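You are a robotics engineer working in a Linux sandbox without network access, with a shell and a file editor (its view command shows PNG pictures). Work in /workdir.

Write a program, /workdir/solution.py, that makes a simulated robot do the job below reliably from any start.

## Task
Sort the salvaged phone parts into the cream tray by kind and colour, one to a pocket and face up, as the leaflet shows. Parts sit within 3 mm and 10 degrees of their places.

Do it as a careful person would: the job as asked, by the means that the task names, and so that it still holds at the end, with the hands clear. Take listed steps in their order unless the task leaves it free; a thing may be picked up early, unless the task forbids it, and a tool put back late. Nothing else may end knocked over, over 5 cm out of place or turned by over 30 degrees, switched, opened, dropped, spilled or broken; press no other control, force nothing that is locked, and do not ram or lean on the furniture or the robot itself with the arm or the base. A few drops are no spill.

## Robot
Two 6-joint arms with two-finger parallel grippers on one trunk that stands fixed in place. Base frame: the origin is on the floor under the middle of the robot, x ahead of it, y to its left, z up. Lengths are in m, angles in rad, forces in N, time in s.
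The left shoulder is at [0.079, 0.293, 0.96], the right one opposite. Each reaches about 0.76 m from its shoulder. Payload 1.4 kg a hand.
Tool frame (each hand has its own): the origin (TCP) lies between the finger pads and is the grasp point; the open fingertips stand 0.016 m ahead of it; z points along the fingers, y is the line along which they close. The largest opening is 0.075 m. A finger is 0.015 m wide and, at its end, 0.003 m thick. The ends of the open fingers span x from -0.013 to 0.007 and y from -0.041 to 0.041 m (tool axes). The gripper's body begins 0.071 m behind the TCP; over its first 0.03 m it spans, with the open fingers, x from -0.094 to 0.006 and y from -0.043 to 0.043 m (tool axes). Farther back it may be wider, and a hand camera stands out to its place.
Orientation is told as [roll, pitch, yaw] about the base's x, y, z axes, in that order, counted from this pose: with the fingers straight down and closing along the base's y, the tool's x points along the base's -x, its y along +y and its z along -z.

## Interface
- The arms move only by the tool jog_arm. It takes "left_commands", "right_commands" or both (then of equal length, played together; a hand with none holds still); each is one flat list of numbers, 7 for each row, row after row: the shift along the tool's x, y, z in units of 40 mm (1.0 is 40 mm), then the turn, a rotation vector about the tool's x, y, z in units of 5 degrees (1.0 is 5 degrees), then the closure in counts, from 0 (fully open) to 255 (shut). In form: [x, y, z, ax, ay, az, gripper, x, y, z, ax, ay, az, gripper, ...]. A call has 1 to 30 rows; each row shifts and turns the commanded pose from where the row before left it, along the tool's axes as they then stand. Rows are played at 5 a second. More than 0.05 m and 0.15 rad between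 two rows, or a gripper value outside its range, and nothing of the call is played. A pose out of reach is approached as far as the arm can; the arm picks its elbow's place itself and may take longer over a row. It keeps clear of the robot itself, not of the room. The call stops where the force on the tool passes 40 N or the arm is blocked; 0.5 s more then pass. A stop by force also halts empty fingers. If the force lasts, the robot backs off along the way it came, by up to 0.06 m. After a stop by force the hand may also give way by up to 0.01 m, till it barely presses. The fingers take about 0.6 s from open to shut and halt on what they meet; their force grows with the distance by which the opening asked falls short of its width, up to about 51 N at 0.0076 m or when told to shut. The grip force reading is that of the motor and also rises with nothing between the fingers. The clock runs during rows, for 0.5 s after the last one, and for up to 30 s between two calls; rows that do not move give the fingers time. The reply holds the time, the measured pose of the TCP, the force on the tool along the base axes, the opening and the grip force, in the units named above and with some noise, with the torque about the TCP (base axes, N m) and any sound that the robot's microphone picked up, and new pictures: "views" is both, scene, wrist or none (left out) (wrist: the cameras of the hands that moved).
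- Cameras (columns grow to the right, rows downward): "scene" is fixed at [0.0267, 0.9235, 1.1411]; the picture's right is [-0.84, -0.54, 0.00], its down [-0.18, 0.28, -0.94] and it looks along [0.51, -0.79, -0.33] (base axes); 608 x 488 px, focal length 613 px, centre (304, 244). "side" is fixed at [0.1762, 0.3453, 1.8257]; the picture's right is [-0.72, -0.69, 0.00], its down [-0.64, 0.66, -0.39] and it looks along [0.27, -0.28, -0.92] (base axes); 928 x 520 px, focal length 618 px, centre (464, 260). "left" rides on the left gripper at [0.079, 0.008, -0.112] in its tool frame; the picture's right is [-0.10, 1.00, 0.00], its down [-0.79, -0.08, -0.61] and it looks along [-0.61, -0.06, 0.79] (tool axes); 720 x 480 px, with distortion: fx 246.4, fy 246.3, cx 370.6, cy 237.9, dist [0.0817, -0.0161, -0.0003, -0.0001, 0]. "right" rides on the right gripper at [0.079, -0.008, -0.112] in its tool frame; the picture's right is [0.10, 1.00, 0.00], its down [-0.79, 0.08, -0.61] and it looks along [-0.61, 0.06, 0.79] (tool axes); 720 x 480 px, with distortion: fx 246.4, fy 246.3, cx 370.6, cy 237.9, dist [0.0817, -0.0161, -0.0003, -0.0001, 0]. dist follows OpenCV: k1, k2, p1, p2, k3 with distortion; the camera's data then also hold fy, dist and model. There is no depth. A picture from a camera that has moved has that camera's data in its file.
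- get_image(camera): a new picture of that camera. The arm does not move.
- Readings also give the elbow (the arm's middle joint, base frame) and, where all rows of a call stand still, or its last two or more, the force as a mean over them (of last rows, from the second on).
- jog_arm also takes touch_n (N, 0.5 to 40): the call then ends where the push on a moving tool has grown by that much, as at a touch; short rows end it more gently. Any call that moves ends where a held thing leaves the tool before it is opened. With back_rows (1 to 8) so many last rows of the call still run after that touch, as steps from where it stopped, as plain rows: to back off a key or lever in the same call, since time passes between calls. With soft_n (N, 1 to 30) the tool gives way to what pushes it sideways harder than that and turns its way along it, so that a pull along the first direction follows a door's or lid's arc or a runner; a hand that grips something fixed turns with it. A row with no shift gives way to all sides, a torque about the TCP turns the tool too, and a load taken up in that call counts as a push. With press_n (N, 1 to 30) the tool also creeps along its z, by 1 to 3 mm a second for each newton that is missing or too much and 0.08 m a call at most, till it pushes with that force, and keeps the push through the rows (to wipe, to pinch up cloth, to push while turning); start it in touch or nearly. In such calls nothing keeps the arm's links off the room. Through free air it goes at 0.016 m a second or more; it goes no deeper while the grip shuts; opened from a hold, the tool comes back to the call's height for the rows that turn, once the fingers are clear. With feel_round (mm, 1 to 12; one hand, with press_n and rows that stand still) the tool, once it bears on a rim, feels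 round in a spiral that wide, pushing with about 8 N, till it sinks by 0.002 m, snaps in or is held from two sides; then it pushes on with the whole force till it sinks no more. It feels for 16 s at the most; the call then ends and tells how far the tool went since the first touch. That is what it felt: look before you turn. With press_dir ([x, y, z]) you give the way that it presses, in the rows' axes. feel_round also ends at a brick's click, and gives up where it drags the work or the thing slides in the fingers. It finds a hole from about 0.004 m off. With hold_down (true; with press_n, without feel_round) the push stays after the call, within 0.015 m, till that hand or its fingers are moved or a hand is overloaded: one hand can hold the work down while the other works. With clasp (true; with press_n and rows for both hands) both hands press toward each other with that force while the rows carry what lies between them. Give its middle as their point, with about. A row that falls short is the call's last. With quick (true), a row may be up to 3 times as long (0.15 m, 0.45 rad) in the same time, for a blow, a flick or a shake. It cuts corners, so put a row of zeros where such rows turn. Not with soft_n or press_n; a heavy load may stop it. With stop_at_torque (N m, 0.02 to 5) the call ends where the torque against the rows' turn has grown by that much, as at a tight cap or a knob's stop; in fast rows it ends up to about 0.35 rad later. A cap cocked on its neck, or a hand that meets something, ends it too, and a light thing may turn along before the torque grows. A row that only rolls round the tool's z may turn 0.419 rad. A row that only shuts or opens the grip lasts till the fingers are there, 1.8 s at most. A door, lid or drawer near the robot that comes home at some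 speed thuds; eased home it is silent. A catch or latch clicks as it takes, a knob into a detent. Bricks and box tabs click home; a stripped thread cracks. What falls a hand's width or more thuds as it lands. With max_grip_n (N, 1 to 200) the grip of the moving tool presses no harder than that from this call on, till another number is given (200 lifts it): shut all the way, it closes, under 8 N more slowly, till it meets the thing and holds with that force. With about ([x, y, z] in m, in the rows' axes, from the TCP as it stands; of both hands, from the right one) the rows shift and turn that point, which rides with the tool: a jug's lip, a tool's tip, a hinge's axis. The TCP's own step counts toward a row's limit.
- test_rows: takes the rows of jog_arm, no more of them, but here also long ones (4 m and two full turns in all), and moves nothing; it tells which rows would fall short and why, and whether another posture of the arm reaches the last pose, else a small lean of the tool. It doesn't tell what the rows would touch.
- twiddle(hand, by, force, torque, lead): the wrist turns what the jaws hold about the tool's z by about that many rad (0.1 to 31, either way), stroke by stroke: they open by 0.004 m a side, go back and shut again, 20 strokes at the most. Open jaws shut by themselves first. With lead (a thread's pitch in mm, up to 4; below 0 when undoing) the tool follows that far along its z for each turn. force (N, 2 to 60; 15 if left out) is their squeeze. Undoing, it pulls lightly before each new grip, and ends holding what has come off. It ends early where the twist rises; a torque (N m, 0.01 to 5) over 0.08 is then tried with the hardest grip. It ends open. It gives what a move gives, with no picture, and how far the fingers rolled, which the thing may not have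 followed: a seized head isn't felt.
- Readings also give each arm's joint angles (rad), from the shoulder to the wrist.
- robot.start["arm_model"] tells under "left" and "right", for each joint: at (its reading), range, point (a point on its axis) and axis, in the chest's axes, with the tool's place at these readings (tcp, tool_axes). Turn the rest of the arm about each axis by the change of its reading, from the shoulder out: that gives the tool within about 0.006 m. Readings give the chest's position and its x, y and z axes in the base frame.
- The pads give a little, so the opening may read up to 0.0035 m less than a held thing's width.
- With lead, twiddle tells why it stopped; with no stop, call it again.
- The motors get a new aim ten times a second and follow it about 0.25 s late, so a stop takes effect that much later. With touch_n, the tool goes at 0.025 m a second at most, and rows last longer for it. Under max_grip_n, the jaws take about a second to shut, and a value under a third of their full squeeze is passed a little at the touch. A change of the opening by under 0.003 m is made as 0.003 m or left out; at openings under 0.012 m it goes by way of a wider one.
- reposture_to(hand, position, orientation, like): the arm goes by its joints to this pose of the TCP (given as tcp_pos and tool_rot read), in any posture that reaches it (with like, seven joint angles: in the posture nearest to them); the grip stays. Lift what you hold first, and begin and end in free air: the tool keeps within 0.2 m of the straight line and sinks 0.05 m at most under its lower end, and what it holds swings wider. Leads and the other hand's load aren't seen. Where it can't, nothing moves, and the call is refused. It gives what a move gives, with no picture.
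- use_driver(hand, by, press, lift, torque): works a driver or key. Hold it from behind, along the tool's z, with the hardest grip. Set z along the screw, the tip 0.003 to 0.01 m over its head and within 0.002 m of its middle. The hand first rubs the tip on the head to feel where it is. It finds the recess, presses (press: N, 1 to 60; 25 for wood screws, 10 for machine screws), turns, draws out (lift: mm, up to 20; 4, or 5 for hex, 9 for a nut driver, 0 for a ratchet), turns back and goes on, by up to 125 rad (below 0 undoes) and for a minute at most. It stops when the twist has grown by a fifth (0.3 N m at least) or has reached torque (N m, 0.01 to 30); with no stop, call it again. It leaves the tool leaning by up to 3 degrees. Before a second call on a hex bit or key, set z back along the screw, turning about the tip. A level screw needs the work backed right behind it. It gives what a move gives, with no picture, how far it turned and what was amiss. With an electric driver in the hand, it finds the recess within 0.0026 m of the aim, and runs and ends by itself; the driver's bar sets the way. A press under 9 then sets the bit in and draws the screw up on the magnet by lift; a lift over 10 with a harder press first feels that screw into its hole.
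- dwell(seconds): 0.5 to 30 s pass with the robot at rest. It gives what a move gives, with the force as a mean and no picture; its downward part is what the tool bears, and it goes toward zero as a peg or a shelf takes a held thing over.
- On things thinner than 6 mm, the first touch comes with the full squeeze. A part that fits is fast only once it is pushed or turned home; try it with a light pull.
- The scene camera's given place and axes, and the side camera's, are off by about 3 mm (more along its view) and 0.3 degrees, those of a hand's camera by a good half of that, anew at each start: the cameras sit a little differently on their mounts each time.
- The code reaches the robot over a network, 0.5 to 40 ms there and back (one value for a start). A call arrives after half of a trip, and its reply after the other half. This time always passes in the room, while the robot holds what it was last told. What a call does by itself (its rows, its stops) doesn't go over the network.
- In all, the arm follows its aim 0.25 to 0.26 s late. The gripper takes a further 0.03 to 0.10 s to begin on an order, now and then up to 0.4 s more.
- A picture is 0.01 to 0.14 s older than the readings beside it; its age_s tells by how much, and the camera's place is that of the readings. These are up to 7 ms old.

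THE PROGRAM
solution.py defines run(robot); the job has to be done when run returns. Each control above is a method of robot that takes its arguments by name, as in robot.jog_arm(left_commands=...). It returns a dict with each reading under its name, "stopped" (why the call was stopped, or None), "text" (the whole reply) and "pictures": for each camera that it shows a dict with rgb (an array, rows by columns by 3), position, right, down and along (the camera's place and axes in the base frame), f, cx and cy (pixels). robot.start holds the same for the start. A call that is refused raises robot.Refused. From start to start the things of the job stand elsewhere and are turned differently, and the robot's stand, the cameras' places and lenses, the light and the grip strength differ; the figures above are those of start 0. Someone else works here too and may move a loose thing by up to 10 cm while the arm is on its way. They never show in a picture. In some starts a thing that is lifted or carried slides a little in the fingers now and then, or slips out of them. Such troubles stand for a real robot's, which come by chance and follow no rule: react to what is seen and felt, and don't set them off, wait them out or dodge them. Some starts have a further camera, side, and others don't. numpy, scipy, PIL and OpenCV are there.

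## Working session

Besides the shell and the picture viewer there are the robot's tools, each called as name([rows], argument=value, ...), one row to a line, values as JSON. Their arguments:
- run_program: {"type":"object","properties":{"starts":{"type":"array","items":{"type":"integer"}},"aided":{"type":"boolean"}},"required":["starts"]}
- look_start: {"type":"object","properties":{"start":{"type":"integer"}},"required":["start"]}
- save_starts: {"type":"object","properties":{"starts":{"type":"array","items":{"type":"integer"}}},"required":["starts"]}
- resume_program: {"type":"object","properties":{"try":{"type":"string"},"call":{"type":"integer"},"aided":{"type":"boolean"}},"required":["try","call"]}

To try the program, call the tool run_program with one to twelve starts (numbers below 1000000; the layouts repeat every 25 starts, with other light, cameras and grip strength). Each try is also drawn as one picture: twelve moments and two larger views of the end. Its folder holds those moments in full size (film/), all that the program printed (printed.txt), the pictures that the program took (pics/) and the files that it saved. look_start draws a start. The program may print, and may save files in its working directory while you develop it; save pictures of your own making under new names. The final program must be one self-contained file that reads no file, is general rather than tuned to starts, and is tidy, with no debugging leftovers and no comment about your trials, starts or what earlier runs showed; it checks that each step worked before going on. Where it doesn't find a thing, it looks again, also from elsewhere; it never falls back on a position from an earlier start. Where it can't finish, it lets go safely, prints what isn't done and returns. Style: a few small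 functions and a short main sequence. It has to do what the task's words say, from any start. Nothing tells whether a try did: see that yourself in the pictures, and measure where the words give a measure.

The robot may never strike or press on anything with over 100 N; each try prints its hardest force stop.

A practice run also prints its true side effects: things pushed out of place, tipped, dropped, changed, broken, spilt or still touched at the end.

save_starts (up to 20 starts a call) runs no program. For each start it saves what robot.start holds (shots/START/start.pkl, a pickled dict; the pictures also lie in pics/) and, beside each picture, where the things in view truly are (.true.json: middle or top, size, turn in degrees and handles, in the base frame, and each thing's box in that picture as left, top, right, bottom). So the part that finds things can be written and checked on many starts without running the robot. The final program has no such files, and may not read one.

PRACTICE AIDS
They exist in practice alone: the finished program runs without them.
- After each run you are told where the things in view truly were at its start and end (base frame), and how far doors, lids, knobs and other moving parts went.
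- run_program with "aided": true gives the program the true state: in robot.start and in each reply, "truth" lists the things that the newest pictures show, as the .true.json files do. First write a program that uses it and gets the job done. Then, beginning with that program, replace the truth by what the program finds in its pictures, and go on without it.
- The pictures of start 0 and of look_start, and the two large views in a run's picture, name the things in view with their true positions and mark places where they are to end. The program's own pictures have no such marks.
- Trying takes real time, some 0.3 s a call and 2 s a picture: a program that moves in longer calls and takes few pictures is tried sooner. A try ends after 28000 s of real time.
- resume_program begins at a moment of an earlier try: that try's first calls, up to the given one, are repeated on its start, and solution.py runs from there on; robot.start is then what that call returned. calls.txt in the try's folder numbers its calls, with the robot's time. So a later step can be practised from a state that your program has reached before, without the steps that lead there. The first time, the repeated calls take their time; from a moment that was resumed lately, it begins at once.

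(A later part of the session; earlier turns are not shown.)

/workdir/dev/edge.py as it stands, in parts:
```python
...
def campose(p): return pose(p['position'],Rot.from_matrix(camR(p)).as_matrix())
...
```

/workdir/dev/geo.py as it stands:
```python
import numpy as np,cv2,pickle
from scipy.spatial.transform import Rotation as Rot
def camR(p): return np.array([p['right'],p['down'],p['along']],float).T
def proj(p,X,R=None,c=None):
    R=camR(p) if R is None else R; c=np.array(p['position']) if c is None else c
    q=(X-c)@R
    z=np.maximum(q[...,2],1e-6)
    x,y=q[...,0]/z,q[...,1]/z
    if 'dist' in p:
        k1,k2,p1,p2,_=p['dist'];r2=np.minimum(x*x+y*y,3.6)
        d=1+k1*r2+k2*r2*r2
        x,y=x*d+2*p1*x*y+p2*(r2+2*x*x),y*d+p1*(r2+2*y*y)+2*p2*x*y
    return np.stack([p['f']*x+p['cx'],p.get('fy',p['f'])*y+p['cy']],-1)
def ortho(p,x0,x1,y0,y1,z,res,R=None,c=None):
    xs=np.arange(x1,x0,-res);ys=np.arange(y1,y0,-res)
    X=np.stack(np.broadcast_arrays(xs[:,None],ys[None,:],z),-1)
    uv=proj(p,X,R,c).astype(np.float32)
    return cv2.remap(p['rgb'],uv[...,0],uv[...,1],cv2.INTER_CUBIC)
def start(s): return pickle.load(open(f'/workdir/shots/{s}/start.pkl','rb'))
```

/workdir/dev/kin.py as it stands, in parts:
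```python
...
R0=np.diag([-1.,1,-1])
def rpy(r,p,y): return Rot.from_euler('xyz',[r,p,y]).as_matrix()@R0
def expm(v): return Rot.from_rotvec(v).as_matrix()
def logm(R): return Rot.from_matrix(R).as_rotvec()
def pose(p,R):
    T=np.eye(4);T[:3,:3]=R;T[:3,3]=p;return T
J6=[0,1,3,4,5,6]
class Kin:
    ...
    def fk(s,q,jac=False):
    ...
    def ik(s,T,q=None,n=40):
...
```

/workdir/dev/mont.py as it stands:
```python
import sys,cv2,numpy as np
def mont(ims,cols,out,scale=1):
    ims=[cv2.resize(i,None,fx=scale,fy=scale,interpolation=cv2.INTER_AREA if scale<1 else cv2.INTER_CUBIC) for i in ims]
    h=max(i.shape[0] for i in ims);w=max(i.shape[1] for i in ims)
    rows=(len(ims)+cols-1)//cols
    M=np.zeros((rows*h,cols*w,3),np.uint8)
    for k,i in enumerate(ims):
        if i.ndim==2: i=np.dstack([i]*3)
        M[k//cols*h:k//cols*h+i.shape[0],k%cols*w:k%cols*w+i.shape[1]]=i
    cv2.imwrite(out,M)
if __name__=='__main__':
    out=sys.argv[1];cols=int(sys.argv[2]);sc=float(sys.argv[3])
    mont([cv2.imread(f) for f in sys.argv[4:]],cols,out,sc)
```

View /workdir/start0/pics/000_side.png

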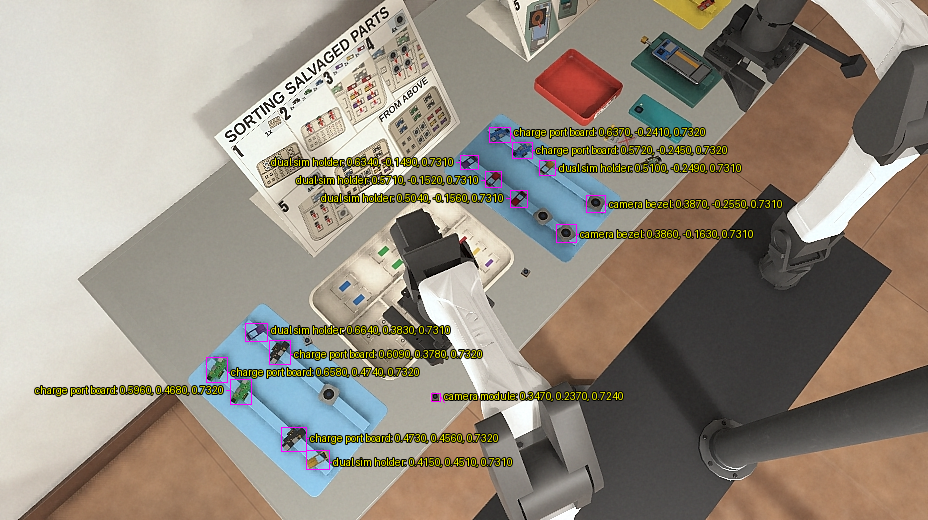

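View /workdir/start0/pics/000_scene.png

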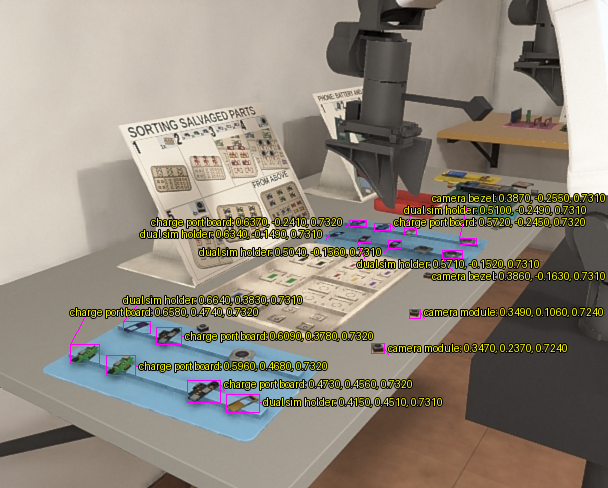

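```bash
cd /workdir/dev; cat > a1.py <<'E'
import pickle,numpy as np
from kin import *
from edge import campose
np.set_printoptions(precision=1,suppress=True,linewidth=200)
st,LOG=pickle.load(open('/workdir/runs/007_start2/log.pkl','rb'))
K=Kin(st,'left')
L=[l for l in LOG if l['tag']=='j']
X=np.linalg.inv(K.fk(L[0]['mq']))@campose(L[0]['o']['pictures']['left'])
q0=L[0]['q'];m0=L[0]['mq']
for l in L:
    T=campose(l['o']['pictures']['left'])@np.linalg.inv(X)
    q=K.ik(T,l['mq'])[0]
    print((l['q']-q0)*1e3,(q-q0)*1e3,(l['mq']-q)*1e3,l['o']['t'],l['o']['pictures']['left'].get('age_s'))
print(L[0]['o']['text'])
print({k:v for k,v in L[0]['o'].items() if k not in('pictures','text')})
E
python a1.py
```

```text
[0. 0. 0. 0. 0. 0.] [ -3.6 -12.5  -9.8   9.3  -5.7  -9.1] [0. 0. 0. 0. 0. 0.] 6.8 0.042
[ 2. -3.  3.  3.  2.  3.] [ -3.  -12.1  -1.4   5.1  -5.1  -8.4] [-0.4  0.6 -0.8  1.2 -0.   1.4] 7.5 0.03
[ 4. -6.  6.  6.  4.  6.] [ -0.6 -12.7   6.5   3.6  -0.8  -0.9] [-0.9  0.3  0.3  0.1 -1.2 -0.7] 8.2 0.028
[ 6. -9.  9.  9.  6.  9.] [  1.8 -13.    7.1   3.9  -0.1   0.9] [-0.5 -0.6  0.4  0.6 -0.8  0.1] 9.0 0.048
[  8. -12.  12.  12.   8.  12.] [  1.8 -13.3  13.6   2.8  -0.4   0.6] [-0.5 -0.  -0.1  1.  -0.6  1.2] 9.7 0.023
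[ 10. -15.  15.  15.  10.  15.] [  5.3 -12.8  12.1  10.4   4.4   7.7] [-0.1 -0.5  1.3 -0.6  1.2  0.4] 10.4 0.044
[ 12. -18.  18.  18.  12.  18.] [  7.4 -12.2  18.6   9.7   4.9   9.9] [-0.3 -0.4  0.2  0.3 -0.1  1. ] 11.2 0.041
[ 14. -21.  21.  21.  14.  21.] [ 10.3 -12.8  21.1  11.1  10.2  16.5] [-0.9 -1.1  1.4 -0.7 -1.2 -0.2] 11.9 0.039
[ 16. -24.  24.  24.  16.  24.] [ 10.  -12.8  26.   11.7  10.   15.7] [ 0.1 -1.4  1.2  1.4 -0.   0.4] 12.6 0.026
[ 18. -27.  27.  27.  18.  27.] [ 14.  -13.4  27.4  18.9  12.5  15.6] [-0.8  0.3 -0.9  0.4 -0.1  0.6] 13.3 0.024
[ 20. -30.  30.  30.  20.  30.] [ 15.2 -14.2  27.8  19.   12.3  16.7] [ 0.3 -0.6  0.8  0.2  0.8  1.8] 14.1 0.045
[ 21.  -31.5  31.5  31.5  21.   31.5] [ 17.7 -13.8  27.6  31.7  16.9  23.2] [ 0.3  0.2 -0.2  0.5  0.5  2.4] 14.8 0.033
[ 22. -33.  33.  33.  22.  33.] [ 18.7 -14.4  27.7  33.8  16.6  24.1] [-0.9 -0.9  1.4 -0.1 -0.6 -0.3] 15.5 0.03
[ 23.  -34.5  34.5  34.5  23.   34.5] [ 19.8 -14.7  28.3  33.8  16.8  25.3] [-0.6 -0.6  1.2 -0.3 -0.4 -0.2] 16.2 0.051
[ 24. -36.  36.  36.  24.  36.] [ 21.  -18.4  31.   33.8  17.2  26.2] [-0.   0.6  0.7 -1.6  0.6  0.3] 17.0 0.025
[ 25.  -37.5  37.5  37.5  25.   37.5] [ 21.2 -20.2  32.   32.8  17.3  26.5] [-0.8 -0.6  1.7 -2.3 -0.8 -0.8] 17.7 0.046
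[ 26. -39.  39.  39.  26.  39.] [ 22.8 -24.9  37.1  34.3  22.   31.9] [-0.7  0.1  0.2  0.2 -0.1  0.5] 18.4 0.034
[ 27.  -40.5  40.5  40.5  27.   40.5] [ 22.7 -26.4  39.4  34.7  21.9  31.7] [-0.6 -0.2  0.5 -0.3 -0.7 -0.1] 19.1 0.031
[ 28. -42.  42.  42.  28.  42.] [ 22.4 -26.   38.1  35.6  21.7  30.8] [-0.3 -0.7  2.4 -1.6 -0.5  0.8] 19.9 0.029
[ 29.  -43.5  43.5  43.5  29.   43.5] [ 22.5 -29.4  43.8  34.4  22.1  31.4] [ 0.7  0.5  0.4 -0.8  1.3  1.4] 20.6 0.027
[ 30. -45.  45.  45.  30.  45.] [ 26.8 -31.   46.   36.5  27.2  38.6] [ 0.  -1.   3.  -2.3  1.   0.9] 21.3 0.048
[ 31.  -46.5  46.5  46.5  31.   46.5] [ 26.8 -31.1  46.2  36.2  27.   38.4] [-0.7 -1.8  4.  -3.3 -0.8  0.2] 22.0 0.035
[ 32. -48.  48.  48.  32.  48.] [ 27.2 -33.9  47.6  36.1  27.2  38.8] [-0.9 -0.8  1.5 -1.2 -0.5 -0.1] 22.8 0.033
[ 33.  -49.5  49.5  49.5  33.   49.5] [ 27.1 -34.4  47.9  36.   27.2  38.5] [-1.  -0.9  1.2 -0.7 -0.6  0. ] 23.5 0.03
[ 34. -51.  51.  51.  34.  51.] [ 30.9 -35.6  51.9  46.   31.3  46.3] [-1.   0.3 -0.1 -0.  -0.6 -0.4] 24.2 0.028
[ 35.  -52.5  52.5  52.5  35.   52.5] [ 31.  -35.9  52.   46.   31.3  46.3] [-0.8  0.6 -0.6  0.4 -0.5 -0.1] 24.9 0.049
[ 36. -54.  54.  54.  36.  54.] [ 32.8 -36.2  51.3  46.8  32.1  48.3] [ 0.3 -1.   0.9  0.2  1.8  2.6] 25.7 0.036
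[ 37.  -55.5  55.5  55.5  37.   55.5] [ 33.2 -41.2  54.   47.6  31.9  48.9] [-0.5  0.5  0.2 -0.1 -0.2  0.4] 26.4 0.044
[ 38. -57.  57.  57.  38.  57.] [ 33.1 -41.5  55.4  47.5  31.9  48.7] [-0.1 -0.2  1.  -0.8  0.9  1. ] 27.1 0.042
[ 39.  -58.5  58.5  58.5  39.   58.5] [ 33.4 -47.3  64.1  48.1  32.4  48.9] [-1.  -0.2  1.6 -1.5 -1.8 -0.2] 27.9 0.039
[ 40. -60.  60.  60.  40.  60.] [ 36.6 -47.7  64.7  52.5  37.9  56.1] [-0.6 -0.9  0.7 -0.3 -1.2 -0.5] 28.6 0.027
[ 41.  -61.5  61.5  61.5  41.   61.5] [ 37.4 -48.5  64.3  52.2  38.3  56.8] [-0.   0.1 -1.3  2.   0.1  0.1] 29.3 0.024
[ 42. -63.  63.  63.  42.  63.] [ 37.6 -50.6  66.8  52.   38.4  57. ] [-0.2 -0.2 -0.8  1.7  0.  -0.1] 30.1 0.055
[ 43.  -64.5  64.5  64.5  43.   64.5] [ 37.6 -53.3  68.5  53.2  38.1  56.9] [-0.1 -0.3  0.2  0.6  0.3  0.1] 30.8 0.043
[ 42. -63.  63.  63.  42.  63.] [ 40.1 -53.4  69.5  52.6  38.7  59.2] [-0.1  0.7 -1.2  1.1  0.5  0.2] 31.5 0.05
[ 40. -60.  60.  60.  40.  60.] [ 39.5 -53.5  69.8  52.8  38.5  58.6] [ 0.1  0.7 -0.8  0.2  0.6  0.4] 32.2 0.038
[ 38. -57.  57.  57.  38.  57.] [ 36.9 -52.6  70.2  51.9  38.1  58.2] [-0.4 -0.4 -0.2  1.   0.2 -0.1] 33.0 0.036
[ 36. -54.  54.  54.  36.  54.] [ 37.4 -52.6  68.4  47.7  37.7  57.6] [-0.6  0.2  0.6 -0.7 -0.8 -0.3] 33.7 0.043
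[ 34. -51.  51.  51.  34.  51.] [ 35.6 -52.4  68.   47.7  37.8  57.3] [-0.1 -1.2  2.6 -2.7  0.2  0.5] 34.4 0.031
[ 32. -48.  48.  48.  32.  48.] [ 34.4 -52.5  65.1  46.   36.7  53.7] [-0.8 -0.7  0.3 -0.7 -0.4 -0.4] 35.2 0.038
[ 30. -45.  45.  45.  30.  45.] [ 34.1 -51.4  56.9  47.4  37.3  52.3] [-0.7 -1.1  2.5 -1.7  0.1  0.2] 35.9 0.026
[ 28. -42.  42.  42.  28.  42.] [ 34.6 -51.4  49.6  47.4  37.6  52.2] [-0.2 -0.4  2.  -1.7 -1.   0.1] 36.6 0.047
[ 26. -39.  39.  39.  26.  39.] [ 33.4 -51.7  48.   43.9  37.1  45.5] [-0.1 -0.2  2.2 -2.4 -0.4  0.2] 37.3 0.045
[ 24. -36.  36.  36.  24.  36.] [ 30.3 -50.1  47.3  42.9  33.2  45.2] [-0.5 -1.4  3.1 -1.6 -0.2  0. ] 38.0 0.032
[ 22. -33.  33.  33.  22.  33.] [ 29.6 -47.6  43.6  41.5  33.2  44.8] [-0.8  0.1  0.2 -0.5 -1.5 -0.9] 38.8 0.03
[ 21.  -31.5  31.5  31.5  21.   31.5] [ 29.5 -44.9  38.8  42.3  32.8  44.7] [-0.3 -0.6  1.3 -1.   0.4  1.1] 39.5 0.027
[ 20. -30.  30.  30.  20.  30.] [ 26.9 -42.6  36.1  37.9  30.4  37.7] [-0.1 -0.7  1.8 -1.5 -0.2  0.5] 40.3 0.048
[ 19.  -28.5  28.5  28.5  19.   28.5] [ 25.8 -41.5  35.3  35.4  30.4  36.9] [-0.2  0.8 -0.9  1.   0.1  1. ] 41.1 0.056
[ 18. -27.  27.  27.  18.  27.] [ 23.5 -39.8  35.4  35.   30.   35.8] [-0.5 -0.3  1.2 -1.1 -0.8 -0.4] 41.8 0.044
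[ 17.  -25.5  25.5  25.5  17.   25.5] [ 23.4 -39.6  35.   35.1  30.1  35.8] [-0.5 -0.4  1.  -0.6 -0.9 -0.5] 42.5 0.051
[ 16. -24.  24.  24.  16.  24.] [ 23.  -34.6  31.1  35.6  29.8  35.3] [-0.9 -1.1  1.   0.3 -1.6 -0.4] 43.2 0.039
[ 15.  -22.5  22.5  22.5  15.   22.5] [ 20.8 -35.6  31.5  22.3  24.1  28.1] [-1.2 -0.9  3.1 -3.1 -1.7 -0.8] 44.0 0.036
[ 14. -21.  21.  21.  14.  21.] [ 19.5 -35.3  31.5  22.4  24.3  27.6] [-1.2 -0.6  2.4 -2.2  0.2  0.6] 44.7 0.034
[ 13.  -19.5  19.5  19.5  13.   19.5] [ 19.  -33.1  30.7  22.5  24.6  27.1] [-0.7  0.1  0.7 -0.8 -0.9  1.4] 45.4 0.055
[ 12. -18.  18.  18.  12.  18.] [ 16.5 -31.8  28.8  22.5  23.4  25.2] [-0.8 -0.6  2.1 -1.3 -0.6  0.8] 46.2 0.029
[ 11.  -16.5  16.5  16.5  11.   16.5] [ 16.5 -31.9  29.1  22.3  23.5  25.3] [-0.8 -0.3  1.1 -0.5 -0.7  0.6] 46.9 0.05
[ 10. -15.  15.  15.  10.  15.] [ 14.3 -29.9  26.2  21.6  21.6  22.6] [ 0.2 -0.   0.6 -0.2  0.3  2.1] 47.6 0.048
[  9.  -13.5  13.5  13.5   9.   13.5] [ 14.  -29.8  25.9  21.9  22.   22.7] [ 0.5 -0.6  1.8 -1.7  0.8  0.9] 48.4 0.045
[  8. -12.  12.  12.   8.  12.] [ 12.7 -24.3  18.9  22.6  16.   18.3] [-0.7 -2.1  5.  -3.7 -0.4 -0.1] 49.1 0.043
[  7.  -10.5  10.5  10.5   7.   10.5] [  9.4 -23.8  19.8  20.6  15.4  15.1] [-0.6 -0.7  1.6 -1.7 -0.9  0.1] 49.8 0.04
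[ 6. -9.  9.  9.  6.  9.] [  9.2 -23.5  19.3  20.8  15.5  15.1] [ 0.1  0.2  0.4 -0.5  1.   0.8] 50.5 0.028
[ 5.  -7.5  7.5  7.5  5.   7.5] [  9.8 -20.2  12.9  20.9  15.6  15.3] [-1.4  1.1 -0.7 -0.  -0.5 -0.8] 51.3 0.026
[ 4. -6.  6.  6.  4.  6.] [  7.8 -14.3   6.1  19.5  14.9  13.4] [-1.6 -0.4  0.8 -0.8 -1.7 -1.3] 52.0 0.023
[ 3.  -4.5  4.5  4.5  3.   4.5] [  6.8 -13.6   5.3  18.1  12.5   8.7] [-0.6 -0.5  1.8 -1.5  0.   0.3] 52.8 0.054
[ 2. -3.  3.  3.  2.  3.] [  5.7 -13.6   5.   17.1  11.9   8.1] [-0.2 -0.  -0.1  0.9 -0.2  1.2] 53.6 0.029
[ 1.  -1.5  1.5  1.5  1.   1.5] [  4.8 -10.4   2.2  17.9  12.4   7.8] [-0.4 -1.   3.1 -2.4 -0.1  0.5] 54.3 0.049
[-0. -0.  0. -0. -0. -0.] [ 4.7 -9.6  0.9 17.7 12.4  7.9] [-0.5 -0.4  1.8 -1.1 -0.2  0.3] 55.0 0.037
t: 6.8
left_tcp_pos: [0.5034, 0.1198, 0.7979]
left_tool_rot: [-0.007, -0.41, -0.004]
left_wrist_force: [0.6, 0.6, 1.3]
left_mean force: [0.76, -0.22, 1.88]
left_moment: [-0.03, 0.04, -0.05]
left_grip_width: 0.0751
left_finger_force: 0.0
left_joint angles: [0.405, 0.761, 0.0, 1.524, 0.475, 1.721, 0.372]
left_elbow: [0.2461, 0.2198, 1.1511]
right_tcp_pos: [0.2987, -0.4528, 0.9546]
right_tool_rot: [-0.007, -0.01, 0.004]
right_wrist_force: [-1.2, -0.8, 0.5]
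right_mean force: [-0.66, -0.37, 1.0]
right_moment: [-0.01, 0.03, 0.07]
right_grip_width: 0.0751
right_finger_force: 0.0
right_joint angles: [-0.494, 0.178, 0.0, 1.73, 1.222, 1.573, -0.497]
right_elbow: [0.1191, -0.3319, 1.2202]
left joints allow a turn about the tool's z of: [2.443, -1.571]
chest position: [0.0, 0.0001, 0.9601]
chest axes: [[1.0, 0.0, 0.0], [0.0, 1.0, 0.0], [0.0, 0.0, 1.0]]
{'stopped': None, 't': 6.8, 'left_tcp_pos': [0.5034, 0.1198, 0.7979], 'left_tool_rot': [-0.007, -0.41, -0.004], 'left_wrist_force': [0.6, 0.6, 1.3], 'left_mean force': [0.76, -0.22, 1.88], 'left_moment': [-0.03, 0.04, -0.05], 'left_grip_width': 0.0751, 'left_finger_force': 0.0, 'left_joint angles': [0.405, 0.761, 0.0, 1.524, 0.475, 1.721, 0.372], 'left_elbow': [0.2461, 0.2198, 1.1511], 'right_tcp_pos': [0.2987, -0.4528, 0.9546], 'right_tool_rot': [-0.007, -0.01, 0.004], 'right_wrist_force': [-1.2, -0.8, 0.5], 'right_mean force': [-0.66, -0.37, 1.0], 'right_moment': [-0.01, 0.03, 0.07], 'right_grip_width': 0.0751, 'right_finger_force': 0.0, 'right_joint angles': [-0.494, 0.178, 0.0, 1.73, 1.222, 1.573, -0.497], 'right_elbow': [0.1191, -0.3319, 1.2202], "left joints allow a turn about the tool's z of": [2.443, -1.571], 'chest position': [0.0, 0.0001, 0.9601], 'chest axes': [[1.0, 0.0, 0.0], [0.0, 1.0, 0.0], [0.0, 0.0, 1.0]]}
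```

```bash
cd /workdir/dev; cat > a2.py <<'E'
import pickle,numpy as np,cv2
from kin import *
from mont import mont
np.set_printoptions(precision=3,suppress=True,linewidth=200)
st,LOG=pickle.load(open('/workdir/runs/007_start2/log.pkl','rb'))
for h in('left','right'):
    K=Kin(st,h);print(K.lim.T,K.at);print(K.pt,K.ax,K.T0)
L=[l for l in LOG if l['tag']=='touch']
mont([L[i]['o']['pictures']['left']['rgb'][::-1,::-1,::-1] for i in(4,16,22,40)],2,'m1.png',1)
st,LOG=pickle.load(open('/workdir/runs/006_start2/log.pkl','rb'))
L=[l for l in LOG if l['tag'] in('lmat','rmat')]
print([(i,l['tag'],l['p']) for i,l in enumerate(L)])
mont([L[i]['o']['pictures'][L[i]['h']]['rgb'][::-1,::-1,::-1] for i in(0,3,len(L)-5,len(L)-1)],2,'m2.png',1)
E
python a2.py
```

```text
[[-2.583 -1.536  0.035 -1.536  0.035 -2.059]
 [ 3.019  2.059  3.054  1.536  3.107  2.059]] [-0.549  0.453  1.438  1.236  1.585 -0.546]
[[0.06  0.3   0.919]
 [0.077 0.31  0.96 ]
 [0.176 0.371 1.197]
 [0.39  0.502 1.177]
 [0.425 0.523 1.104]
 [0.391 0.503 1.068]] [[ 0.     0.    -1.   ]
 [-0.522  0.853  0.   ]
 [-0.522  0.853  0.   ]
 [-0.522  0.853  0.   ]
 [ 0.853  0.522  0.014]
 [-0.005 -0.02   1.   ]] [[-1.    -0.003  0.005  0.348]
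 [-0.003  1.     0.02   0.506]
 [-0.005  0.02  -1.     0.937]
 [ 0.     0.     0.     1.   ]]
[[-2.583 -1.536  0.035 -1.536  0.035 -2.059]
 [ 3.019  2.059  3.054  1.536  3.107  2.059]] [-0.651  0.089  1.598  1.446  1.584 -0.645]
[[ 0.06  -0.3    0.919]
 [ 0.076 -0.312  0.96 ]
 [ 0.094 -0.326  1.223]
 [ 0.294 -0.478  1.254]
 [ 0.325 -0.502  1.181]
 [ 0.294 -0.479  1.145]] [[ 0.     0.     1.   ]
 [ 0.606  0.795  0.   ]
 [ 0.606  0.795  0.   ]
 [ 0.606  0.795  0.   ]
 [-0.795  0.606 -0.009]
 [-0.001 -0.016 -1.   ]] [[-1.     0.006 -0.001  0.25 ]
 [ 0.006  1.    -0.016 -0.481]
 [ 0.001 -0.016 -1.     1.014]
 [ 0.     0.     0.     1.   ]]
[(0, 'lmat', array([0.42, 0.36, 0.86])), (1, 'lmat', array([0.36, 0.36, 0.79])), (2, 'lmat', array([0.42, 0.36, 0.79])), (3, 'lmat', array([0.48, 0.36, 0.79])), (4, 'lmat', array([0.54, 0.36, 0.79])), (5, 'lmat', array([0.62 , 0.32 , 0.775])), (6, 'lmat', array([0.62 , 0.41 , 0.775])), (7, 'lmat', array([0.58 , 0.32 , 0.775])), (8, 'lmat', array([0.58 , 0.41 , 0.775])), (9, 'lmat', array([0.54 , 0.32 , 0.775])), (10, 'lmat', array([0.54 , 0.41 , 0.775])), (11, 'lmat', array([0.5  , 0.32 , 0.775])), (12, 'lmat', array([0.5  , 0.41 , 0.775])), (13, 'lmat', array([0.46 , 0.32 , 0.775])), (14, 'lmat', array([0.46 , 0.41 , 0.775])), (15, 'lmat', array([0.42 , 0.32 , 0.775])), (16, 'lmat', array([0.42 , 0.41 , 0.775])), (17, 'lmat', array([0.38 , 0.32 , 0.775])), (18, 'lmat', array([0.38 , 0.41 , 0.775])), (19, 'lmat', array([0.42, 0.41, 0.8 ])), (20, 'lmat', array([0.45, 0.44, 0.78])), (21, 'lmat', array([0.45, 0.44, 0.78])), (22, 'lmat', array([0.45, 0.44, 0.78])), (23, 'lmat', array([0.45, 0.44, 0.78])), (24, 'lmat', array([0.45, 0.44, 0.78])), (25, 'lmat', array([0.42, 0.3 , 0.82])), (26, 'rmat', array([ 0.42, -0.29,  0.86])), (27, 'rmat', array([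 0.36, -0.29,  0.79])), (28, 'rmat', array([ 0.42, -0.29,  0.79])), (29, 'rmat', array([ 0.48, -0.29,  0.79])), (30, 'rmat', array([ 0.54, -0.29,  0.79])), (31, 'rmat', array([ 0.62 , -0.24 ,  0.775])), (32, 'rmat', array([ 0.62 , -0.33 ,  0.775])), (33, 'rmat', array([ 0.56 , -0.24 ,  0.775])), (34, 'rmat', array([ 0.56 , -0.33 ,  0.775])), (35, 'rmat', array([ 0.5  , -0.24 ,  0.775])), (36, 'rmat', array([ 0.5  , -0.33 ,  0.775])), (37, 'rmat', array([ 0.44 , -0.24 ,  0.775])), (38, 'rmat', array([ 0.44 , -0.33 ,  0.775])), (39, 'rmat', array([ 0.38 , -0.24 ,  0.775])), (40, 'rmat', array([ 0.38 , -0.33 ,  0.775])), (41, 'rmat', array([ 0.42, -0.2 ,  0.82]))]
```

View /workdir/dev/m1.png

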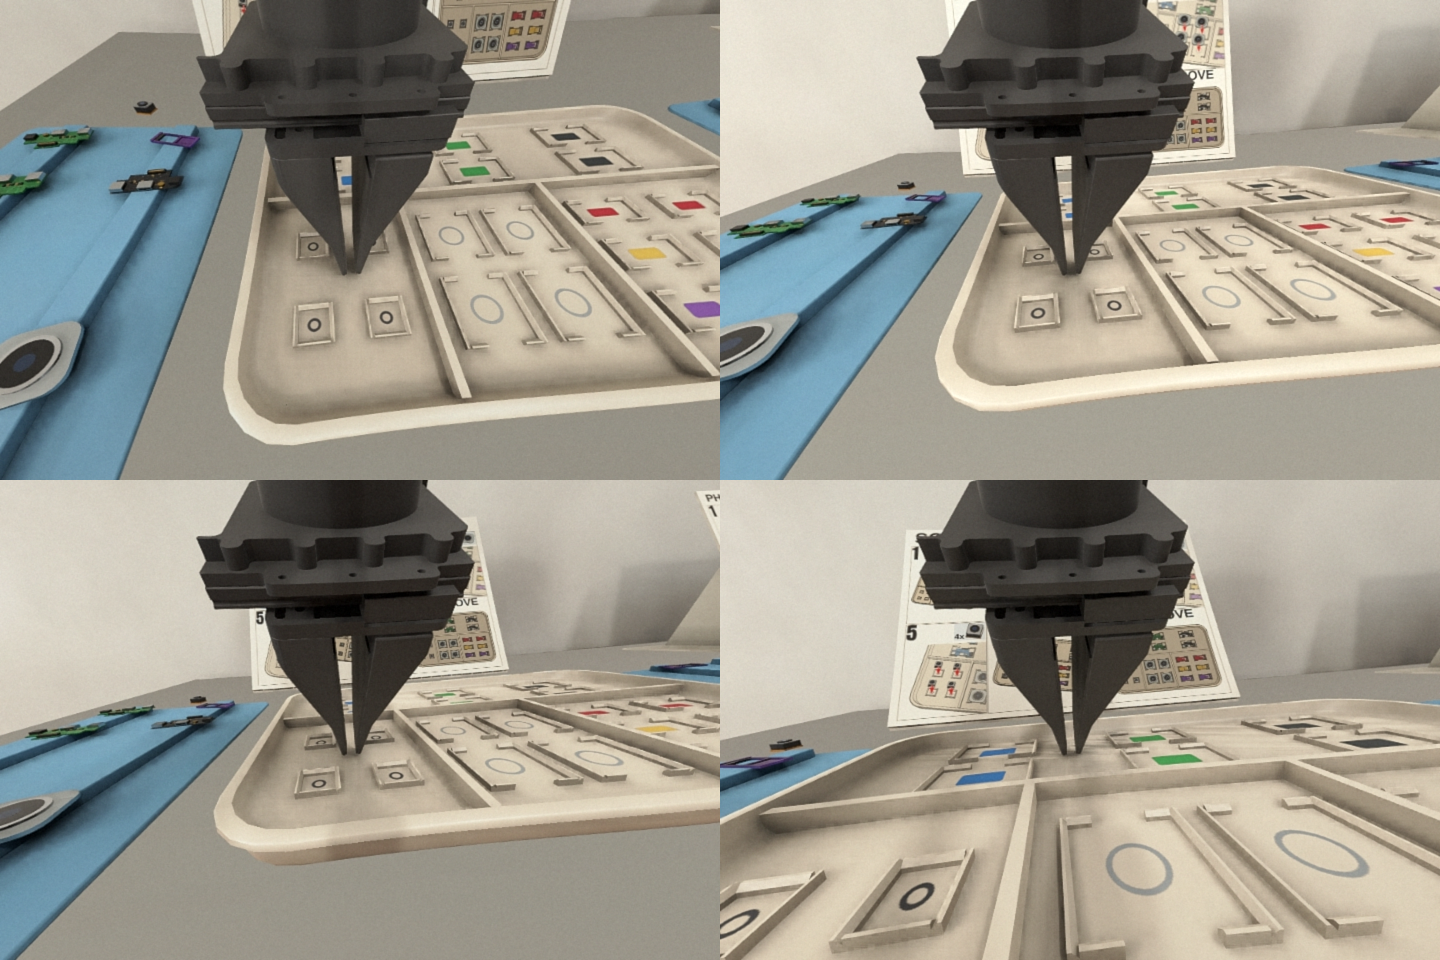

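View /workdir/dev/m2.png

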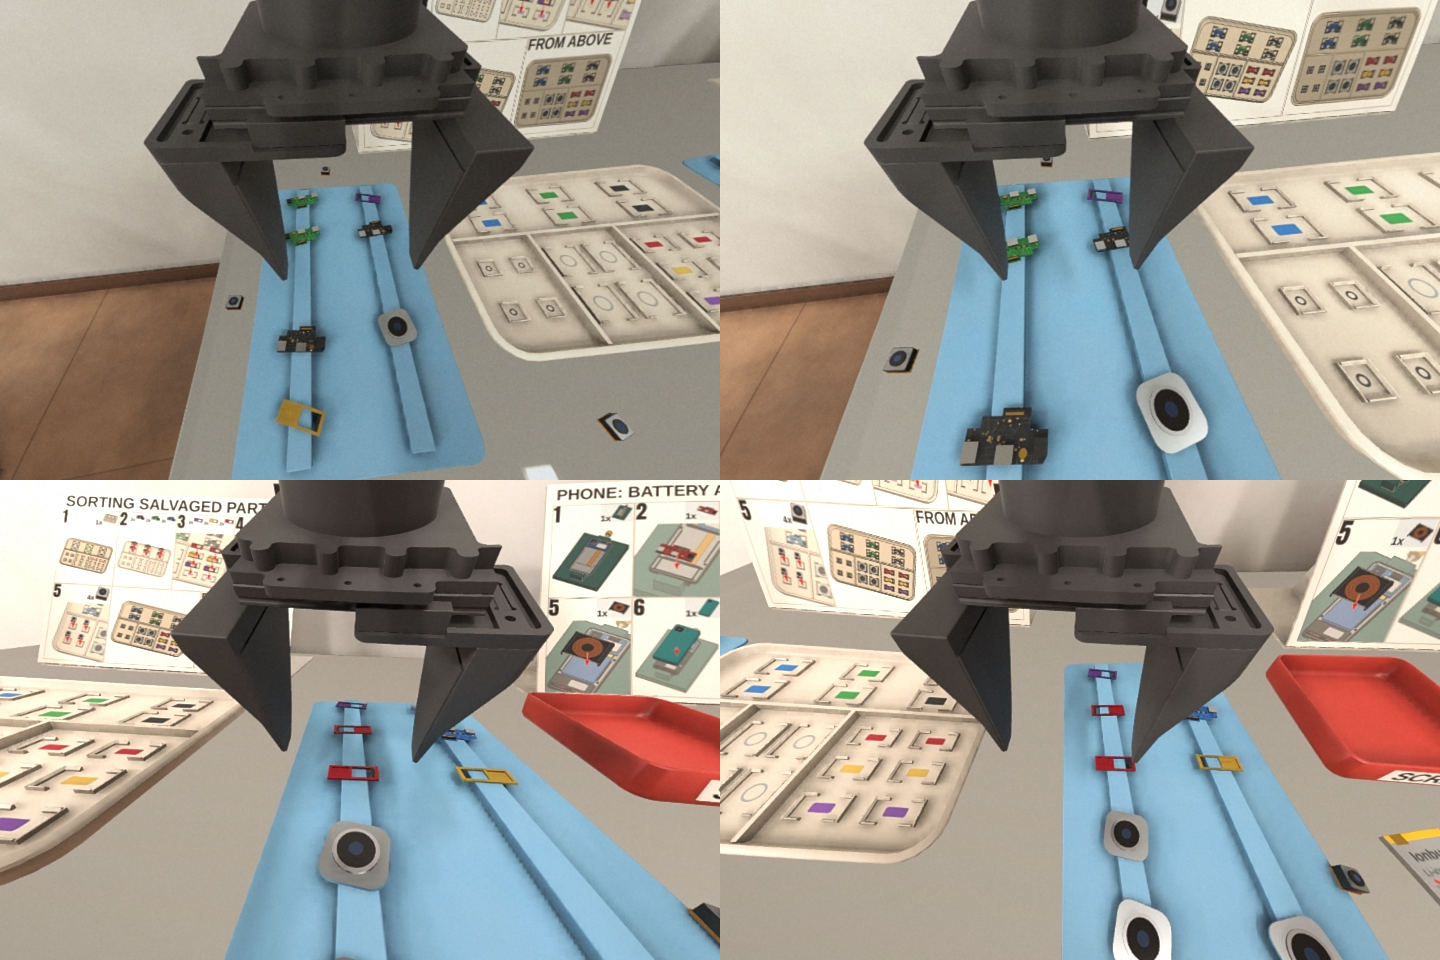

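```bash
cd /workdir; cat > dev/jarm.py <<'E'
import numpy as np, pickle
from kin import *
np.set_printoptions(precision=1,suppress=True,linewidth=200)
class JArm:
    def __init__(s,robot,h):
        s.r=robot;s.h=h;s.g=0;s.K=Kin(robot.start,h);s.read(robot.start);s.T=s.mT.copy()
    def read(s,o):
        s.o=o;s.mT=pose(np.array(o[s.h+'_tcp_pos']),rpy(*o[s.h+'_tool_rot']));s.rq=np.array(o[s.h+'_joint angles'])[J6]
        s.mq=s.K.ik(s.mT,s.rq)[0]
    def play(s,Ts,views='none',**k):
        rows=[]
        for T in Ts:
            D=np.linalg.inv(s.T)@T
            rows+=list(D[:3,3]/0.04)+list(logm(D[:3,:3])/np.radians(5))+[s.g];s.T=T
        o=s.r.jog_arm(**{s.h+'_commands':[float(x) for x in rows]},views=views,**k);s.read(o);return o
    def line(s,T,step=0.03):
        rv=logm(s.T[:3,:3].T@T[:3,:3]);d=T[:3,3]-s.T[:3,3]
        n=int(max(1,np.ceil(np.linalg.norm(d)/step),np.ceil(np.linalg.norm(rv)/0.12)))
        return [pose(s.T[:3,3]+d*i/n,s.T[:3,:3]@expm(rv*i/n)) for i in range(1,n+1)]
E
cat > solution.py <<'E'
import sys; sys.path.insert(0,'/workdir/dev')
from jarm import *
def run(robot):
    L=JArm(robot,'left');R=JArm(robot,'right')
    R.play(R.line(pose([0.3,-0.45,0.95],rpy(0,0,0))))
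    T0=pose([0.5,0.12,0.79],rpy(0,-0.4,0));L.play(L.line(T0));fk=L.K.fk
    q0=L.K.ik(T0,L.rq)[0];sc=np.array([1,-1.5,1.5,1.5,1,1.5])*1e-3
    log=[]
    for mode in(0,1,2):
        print('mode',mode);L.play(L.line(T0)+[T0])
        for d in list(range(4,24,4))+list(range(24,44)):
            T=fk(q0+d*sc);B=fk(q0+(d-8)*sc)
            o=L.play([[B,T,T],[B,B,fk(q0+(d-4)*sc),T,T,T,T],[T,T,T,T]][mode])
            print(d,(L.rq-q0-d*sc)*1e3,(L.mq-q0-d*sc)*1e3,(L.mT-T)[:3,3]*1e3)
    print('reposture')
    for d in range(44,56):
        T=fk(q0+d*sc);e=Rot.from_matrix(T[:3,:3]@R0).as_euler('xyz')
        o=robot.reposture_to(hand='left',position=[float(x) for x in T[:3,3]],orientation=[float(x) for x in e]);L.read(o)
        print(d,(L.rq-q0-d*sc)*1e3,(L.mq-q0-d*sc)*1e3,(L.mT-T)[:3,3]*1e3,o['t'])
E
```

```text
(no output)
```

run_program(starts=[2])

```text
start 2: the program ran to its end; ended at 125 s after 92 calls; force stops 0; side effects: none; picture: runs/008_start2/film.png
truly, at the start (base frame, m): charge port board middle [0.53, -0.329, 0.732], turned 84.0 degrees; charge port board middle [0.595, -0.323, 0.732], turned -101.0 degrees; charge port board middle [0.532, 0.406, 0.732], turned 99.0 degrees; charge port board middle [0.595, 0.404, 0.732], turned 100.0 degrees; charge port board middle [0.534, 0.314, 0.732], turned -85.0 degrees; charge port board middle [0.409, 0.408, 0.732], turned -97.0 degrees; dual sim holder middle [0.459, -0.243, 0.731], turned -87.0 degrees; dual sim holder middle [0.526, -0.237, 0.731], turned 96.0 degrees; dual sim holder middle [0.469, -0.336, 0.731], turned 93.0 degrees; dual sim holder middle [0.351, 0.409, 0.731], turned -112.0 degrees; dual sim holder middle [0.588, -0.231, 0.731], turned -95.0 degrees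; dual sim holder middle [0.59, 0.312, 0.731], turned 74.0 degrees; camera bezel middle [0.342, -0.254, 0.731], turned -103.0 degrees; camera module middle [0.458, 0.478, 0.724], turned 172.0 degrees; camera bezel middle [0.345, -0.346, 0.731], turned -73.0 degrees; camera module middle [0.388, -0.396, 0.726], turned 177.0 degrees
truly, at the end (base frame, m): charge port board middle [0.53, -0.329, 0.732], turned 84.0 degrees; charge port board middle [0.595, -0.323, 0.732], turned -101.0 degrees; charge port board middle [0.532, 0.406, 0.732], turned 99.0 degrees; charge port board middle [0.595, 0.404, 0.732], turned 100.0 degrees; charge port board middle [0.534, 0.314, 0.732], turned -85.0 degrees; charge port board middle [0.409, 0.408, 0.732], turned -97.0 degrees; dual sim holder middle [0.459, -0.243, 0.731], turned -87.0 degrees; dual sim holder middle [0.526, -0.237, 0.731], turned 96.0 degrees; dual sim holder middle [0.469, -0.336, 0.731], turned 93.0 degrees; dual sim holder middle [0.351, 0.409, 0.731], turned -112.0 degrees; dual sim holder middle [0.588, -0.231, 0.731], turned -95.0 degrees; dual sim holder middle [0.59, 0.312, 0.731], turned 74.0 degrees; camera bezel middle [0.342, -0.254, 0.731], turned -103.0 degrees; camera module middle [0.458, 0.478, 0.724], turned 172.0 degrees; camera bezel middle [0.345, -0.346, 0.731], turned -73.0 degrees; camera module middle [0.388, -0.396, 0.726], turned 177.0 degrees
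 -9.7] [ 2.3  1.9 -7. ]
29 [ -8.4  20.1  -6.6 -11.7  -8.1 -11.1] [ -8.7  19.3  -5.6 -11.8  -8.4 -11.2] [ 2.5  2.2 -6.6]
30 [-5.4 19.6 -6.1  6.8 -4.1 -5.6] [-6.4 21.2 -7.8  6.7 -2.9 -4.6] [-1.2  3.4 -7.5]
31 [-6.4 21.1 -7.6  5.3 -5.1 -7.1] [-7.8 21.  -7.8  3.6 -5.4 -6.8] [-0.4  3.4 -7.3]
32 [-7.4 22.6 -9.1  3.8 -6.1 -8.6] [-8.7 21.1 -7.6  1.8 -6.4 -8.2] [ 0.1  3.5 -7.3]
33 [ -8.4  19.1  -7.6   2.3  -7.1 -10.1] [-8.5 18.  -4.7 -0.8 -5.3 -8.7] [ 0.2  3.6 -6.6]
34 [-7.4 18.6 -9.1  0.8 -8.1 -9.6] [ -7.8  18.   -7.2  -1.5  -7.8 -10.8] [ 0.9  2.5 -6. ]
35 [ -7.4  17.1  -3.6  -0.7  -9.1 -11.1] [ -8.1  16.4  -2.8  -2.5  -8.9 -11.2] [-0.1  3.  -6.4]
36 [-6.4 16.6 -3.1  4.8 -3.1 -5.6] [-6.  16.  -0.3  4.  -3.  -4.3] [-2.3  3.7 -7. ]
37 [-5.4 18.1 -4.6  3.3 -4.1 -7.1] [-6.9 17.8 -2.7  3.2 -3.9 -5.7] [-1.5  3.7 -7.1]
38 [-6.4 19.6 -6.1  2.8 -5.1 -8.6] [-7.7 18.9 -4.8  2.8 -4.9 -7. ] [-0.8  3.6 -7. ]
39 [ -7.4  19.1  -7.6   1.3  -6.1 -10.1] [-8.6 18.8 -5.5 -0.4 -6.2 -9.7] [ 0.2  3.4 -6.7]
40 [ -8.4  18.6  -7.1  -0.2  -7.1 -10.6] [ -8.8  18.5  -6.6  -1.8  -5.3 -10.7] [ 1.   3.4 -6.3]
41 [ -7.4  17.1  -7.6  -1.7  -8.1 -10.1] [ -7.3  16.6  -5.6  -3.   -7.6 -10.9] [ 0.8  2.3 -5.7]
42 [-7.4 18.6 -9.1  0.8 -2.1 -6.6] [-6.9 17.7 -6.  -1.8 -2.2 -5.7] [ 0.8  2.9 -6. ]
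43 [ -6.4  20.1 -10.6  -0.7  -3.1  -6.1] [-6.  18.7 -7.6 -2.4 -2.7 -5.4] [ 1.1  2.2 -6. ]
reposture
44 [ -5.4  17.6 -10.1  -2.2  -5.1  -5.6] [-5.2 17.4 -6.8 -4.3 -5.5 -7.3] [ 1.2  1.3 -5.6] 117.1
45 [-6.4 19.1 -9.6 -3.7 -6.1 -7.1] [-6.1 18.  -6.3 -6.9 -6.5 -8.7] [ 1.6  1.5 -5.9] 117.8
46 [-7.4 17.6 -8.1 -5.2 -6.1 -8.6] [-6.8 16.5 -5.6 -7.5 -7.4 -9.9] [ 1.8  1.6 -5.5] 118.5
47 [ -6.4  17.1  -7.6  -6.7  -7.1 -10.1] [ -7.3  18.6  -8.9  -5.   -7.3 -10.5] [ 2.1  1.7 -5.6] 119.2
48 [-6.4 13.6 -2.1 -8.2 -8.1 -9.6] [-6.8 14.2 -2.2 -6.6 -8.4 -9.2] [ 0.7  1.8 -5.4] 120.0
49 [-1.4 15.1 -3.6 -6.7 -2.1 -4.1] [-2.3 14.9 -3.  -5.9 -1.3 -4.1] [ 0.4  0.9 -5.4] 120.7
50 [-2.4 14.6 -3.1 -8.2 -3.1 -5.6] [-3.5 13.7 -3.3 -6.8 -4.2 -6. ] [ 0.9  0.8 -4.8] 121.4
51 [-3.4 16.1 -4.6 -9.7 -4.1 -7.1] [-4.4 15.1 -4.1 -8.9 -5.1 -7.4] [ 1.5  0.8 -5.1] 122.1
52 [ -4.4  12.6   0.9 -11.2  -5.1  -8.6] [ -5.   11.6   1.9 -12.4  -5.1  -8.4] [ 0.9  1.4 -5.1] 122.8
53 [ -4.4  14.1   0.4 -12.7  -6.1  -9.1] [ -3.5  13.7   0.7 -11.5  -6.7  -7.1] [ 0.4  0.6 -5.7] 123.5
54 [ -5.4  11.6   4.9 -14.2  -7.1  -8.6] [ -5.1  11.6   4.8 -13.2  -8.7  -8.9] [-0.1  1.3 -5.8] 124.2
55 [-2.4 13.1  3.4 -6.7 -6.1 -8.1] [-2.3 12.5  4.4 -6.8 -4.2 -7.3] [-1.7  1.5 -6.2] 125.0
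```

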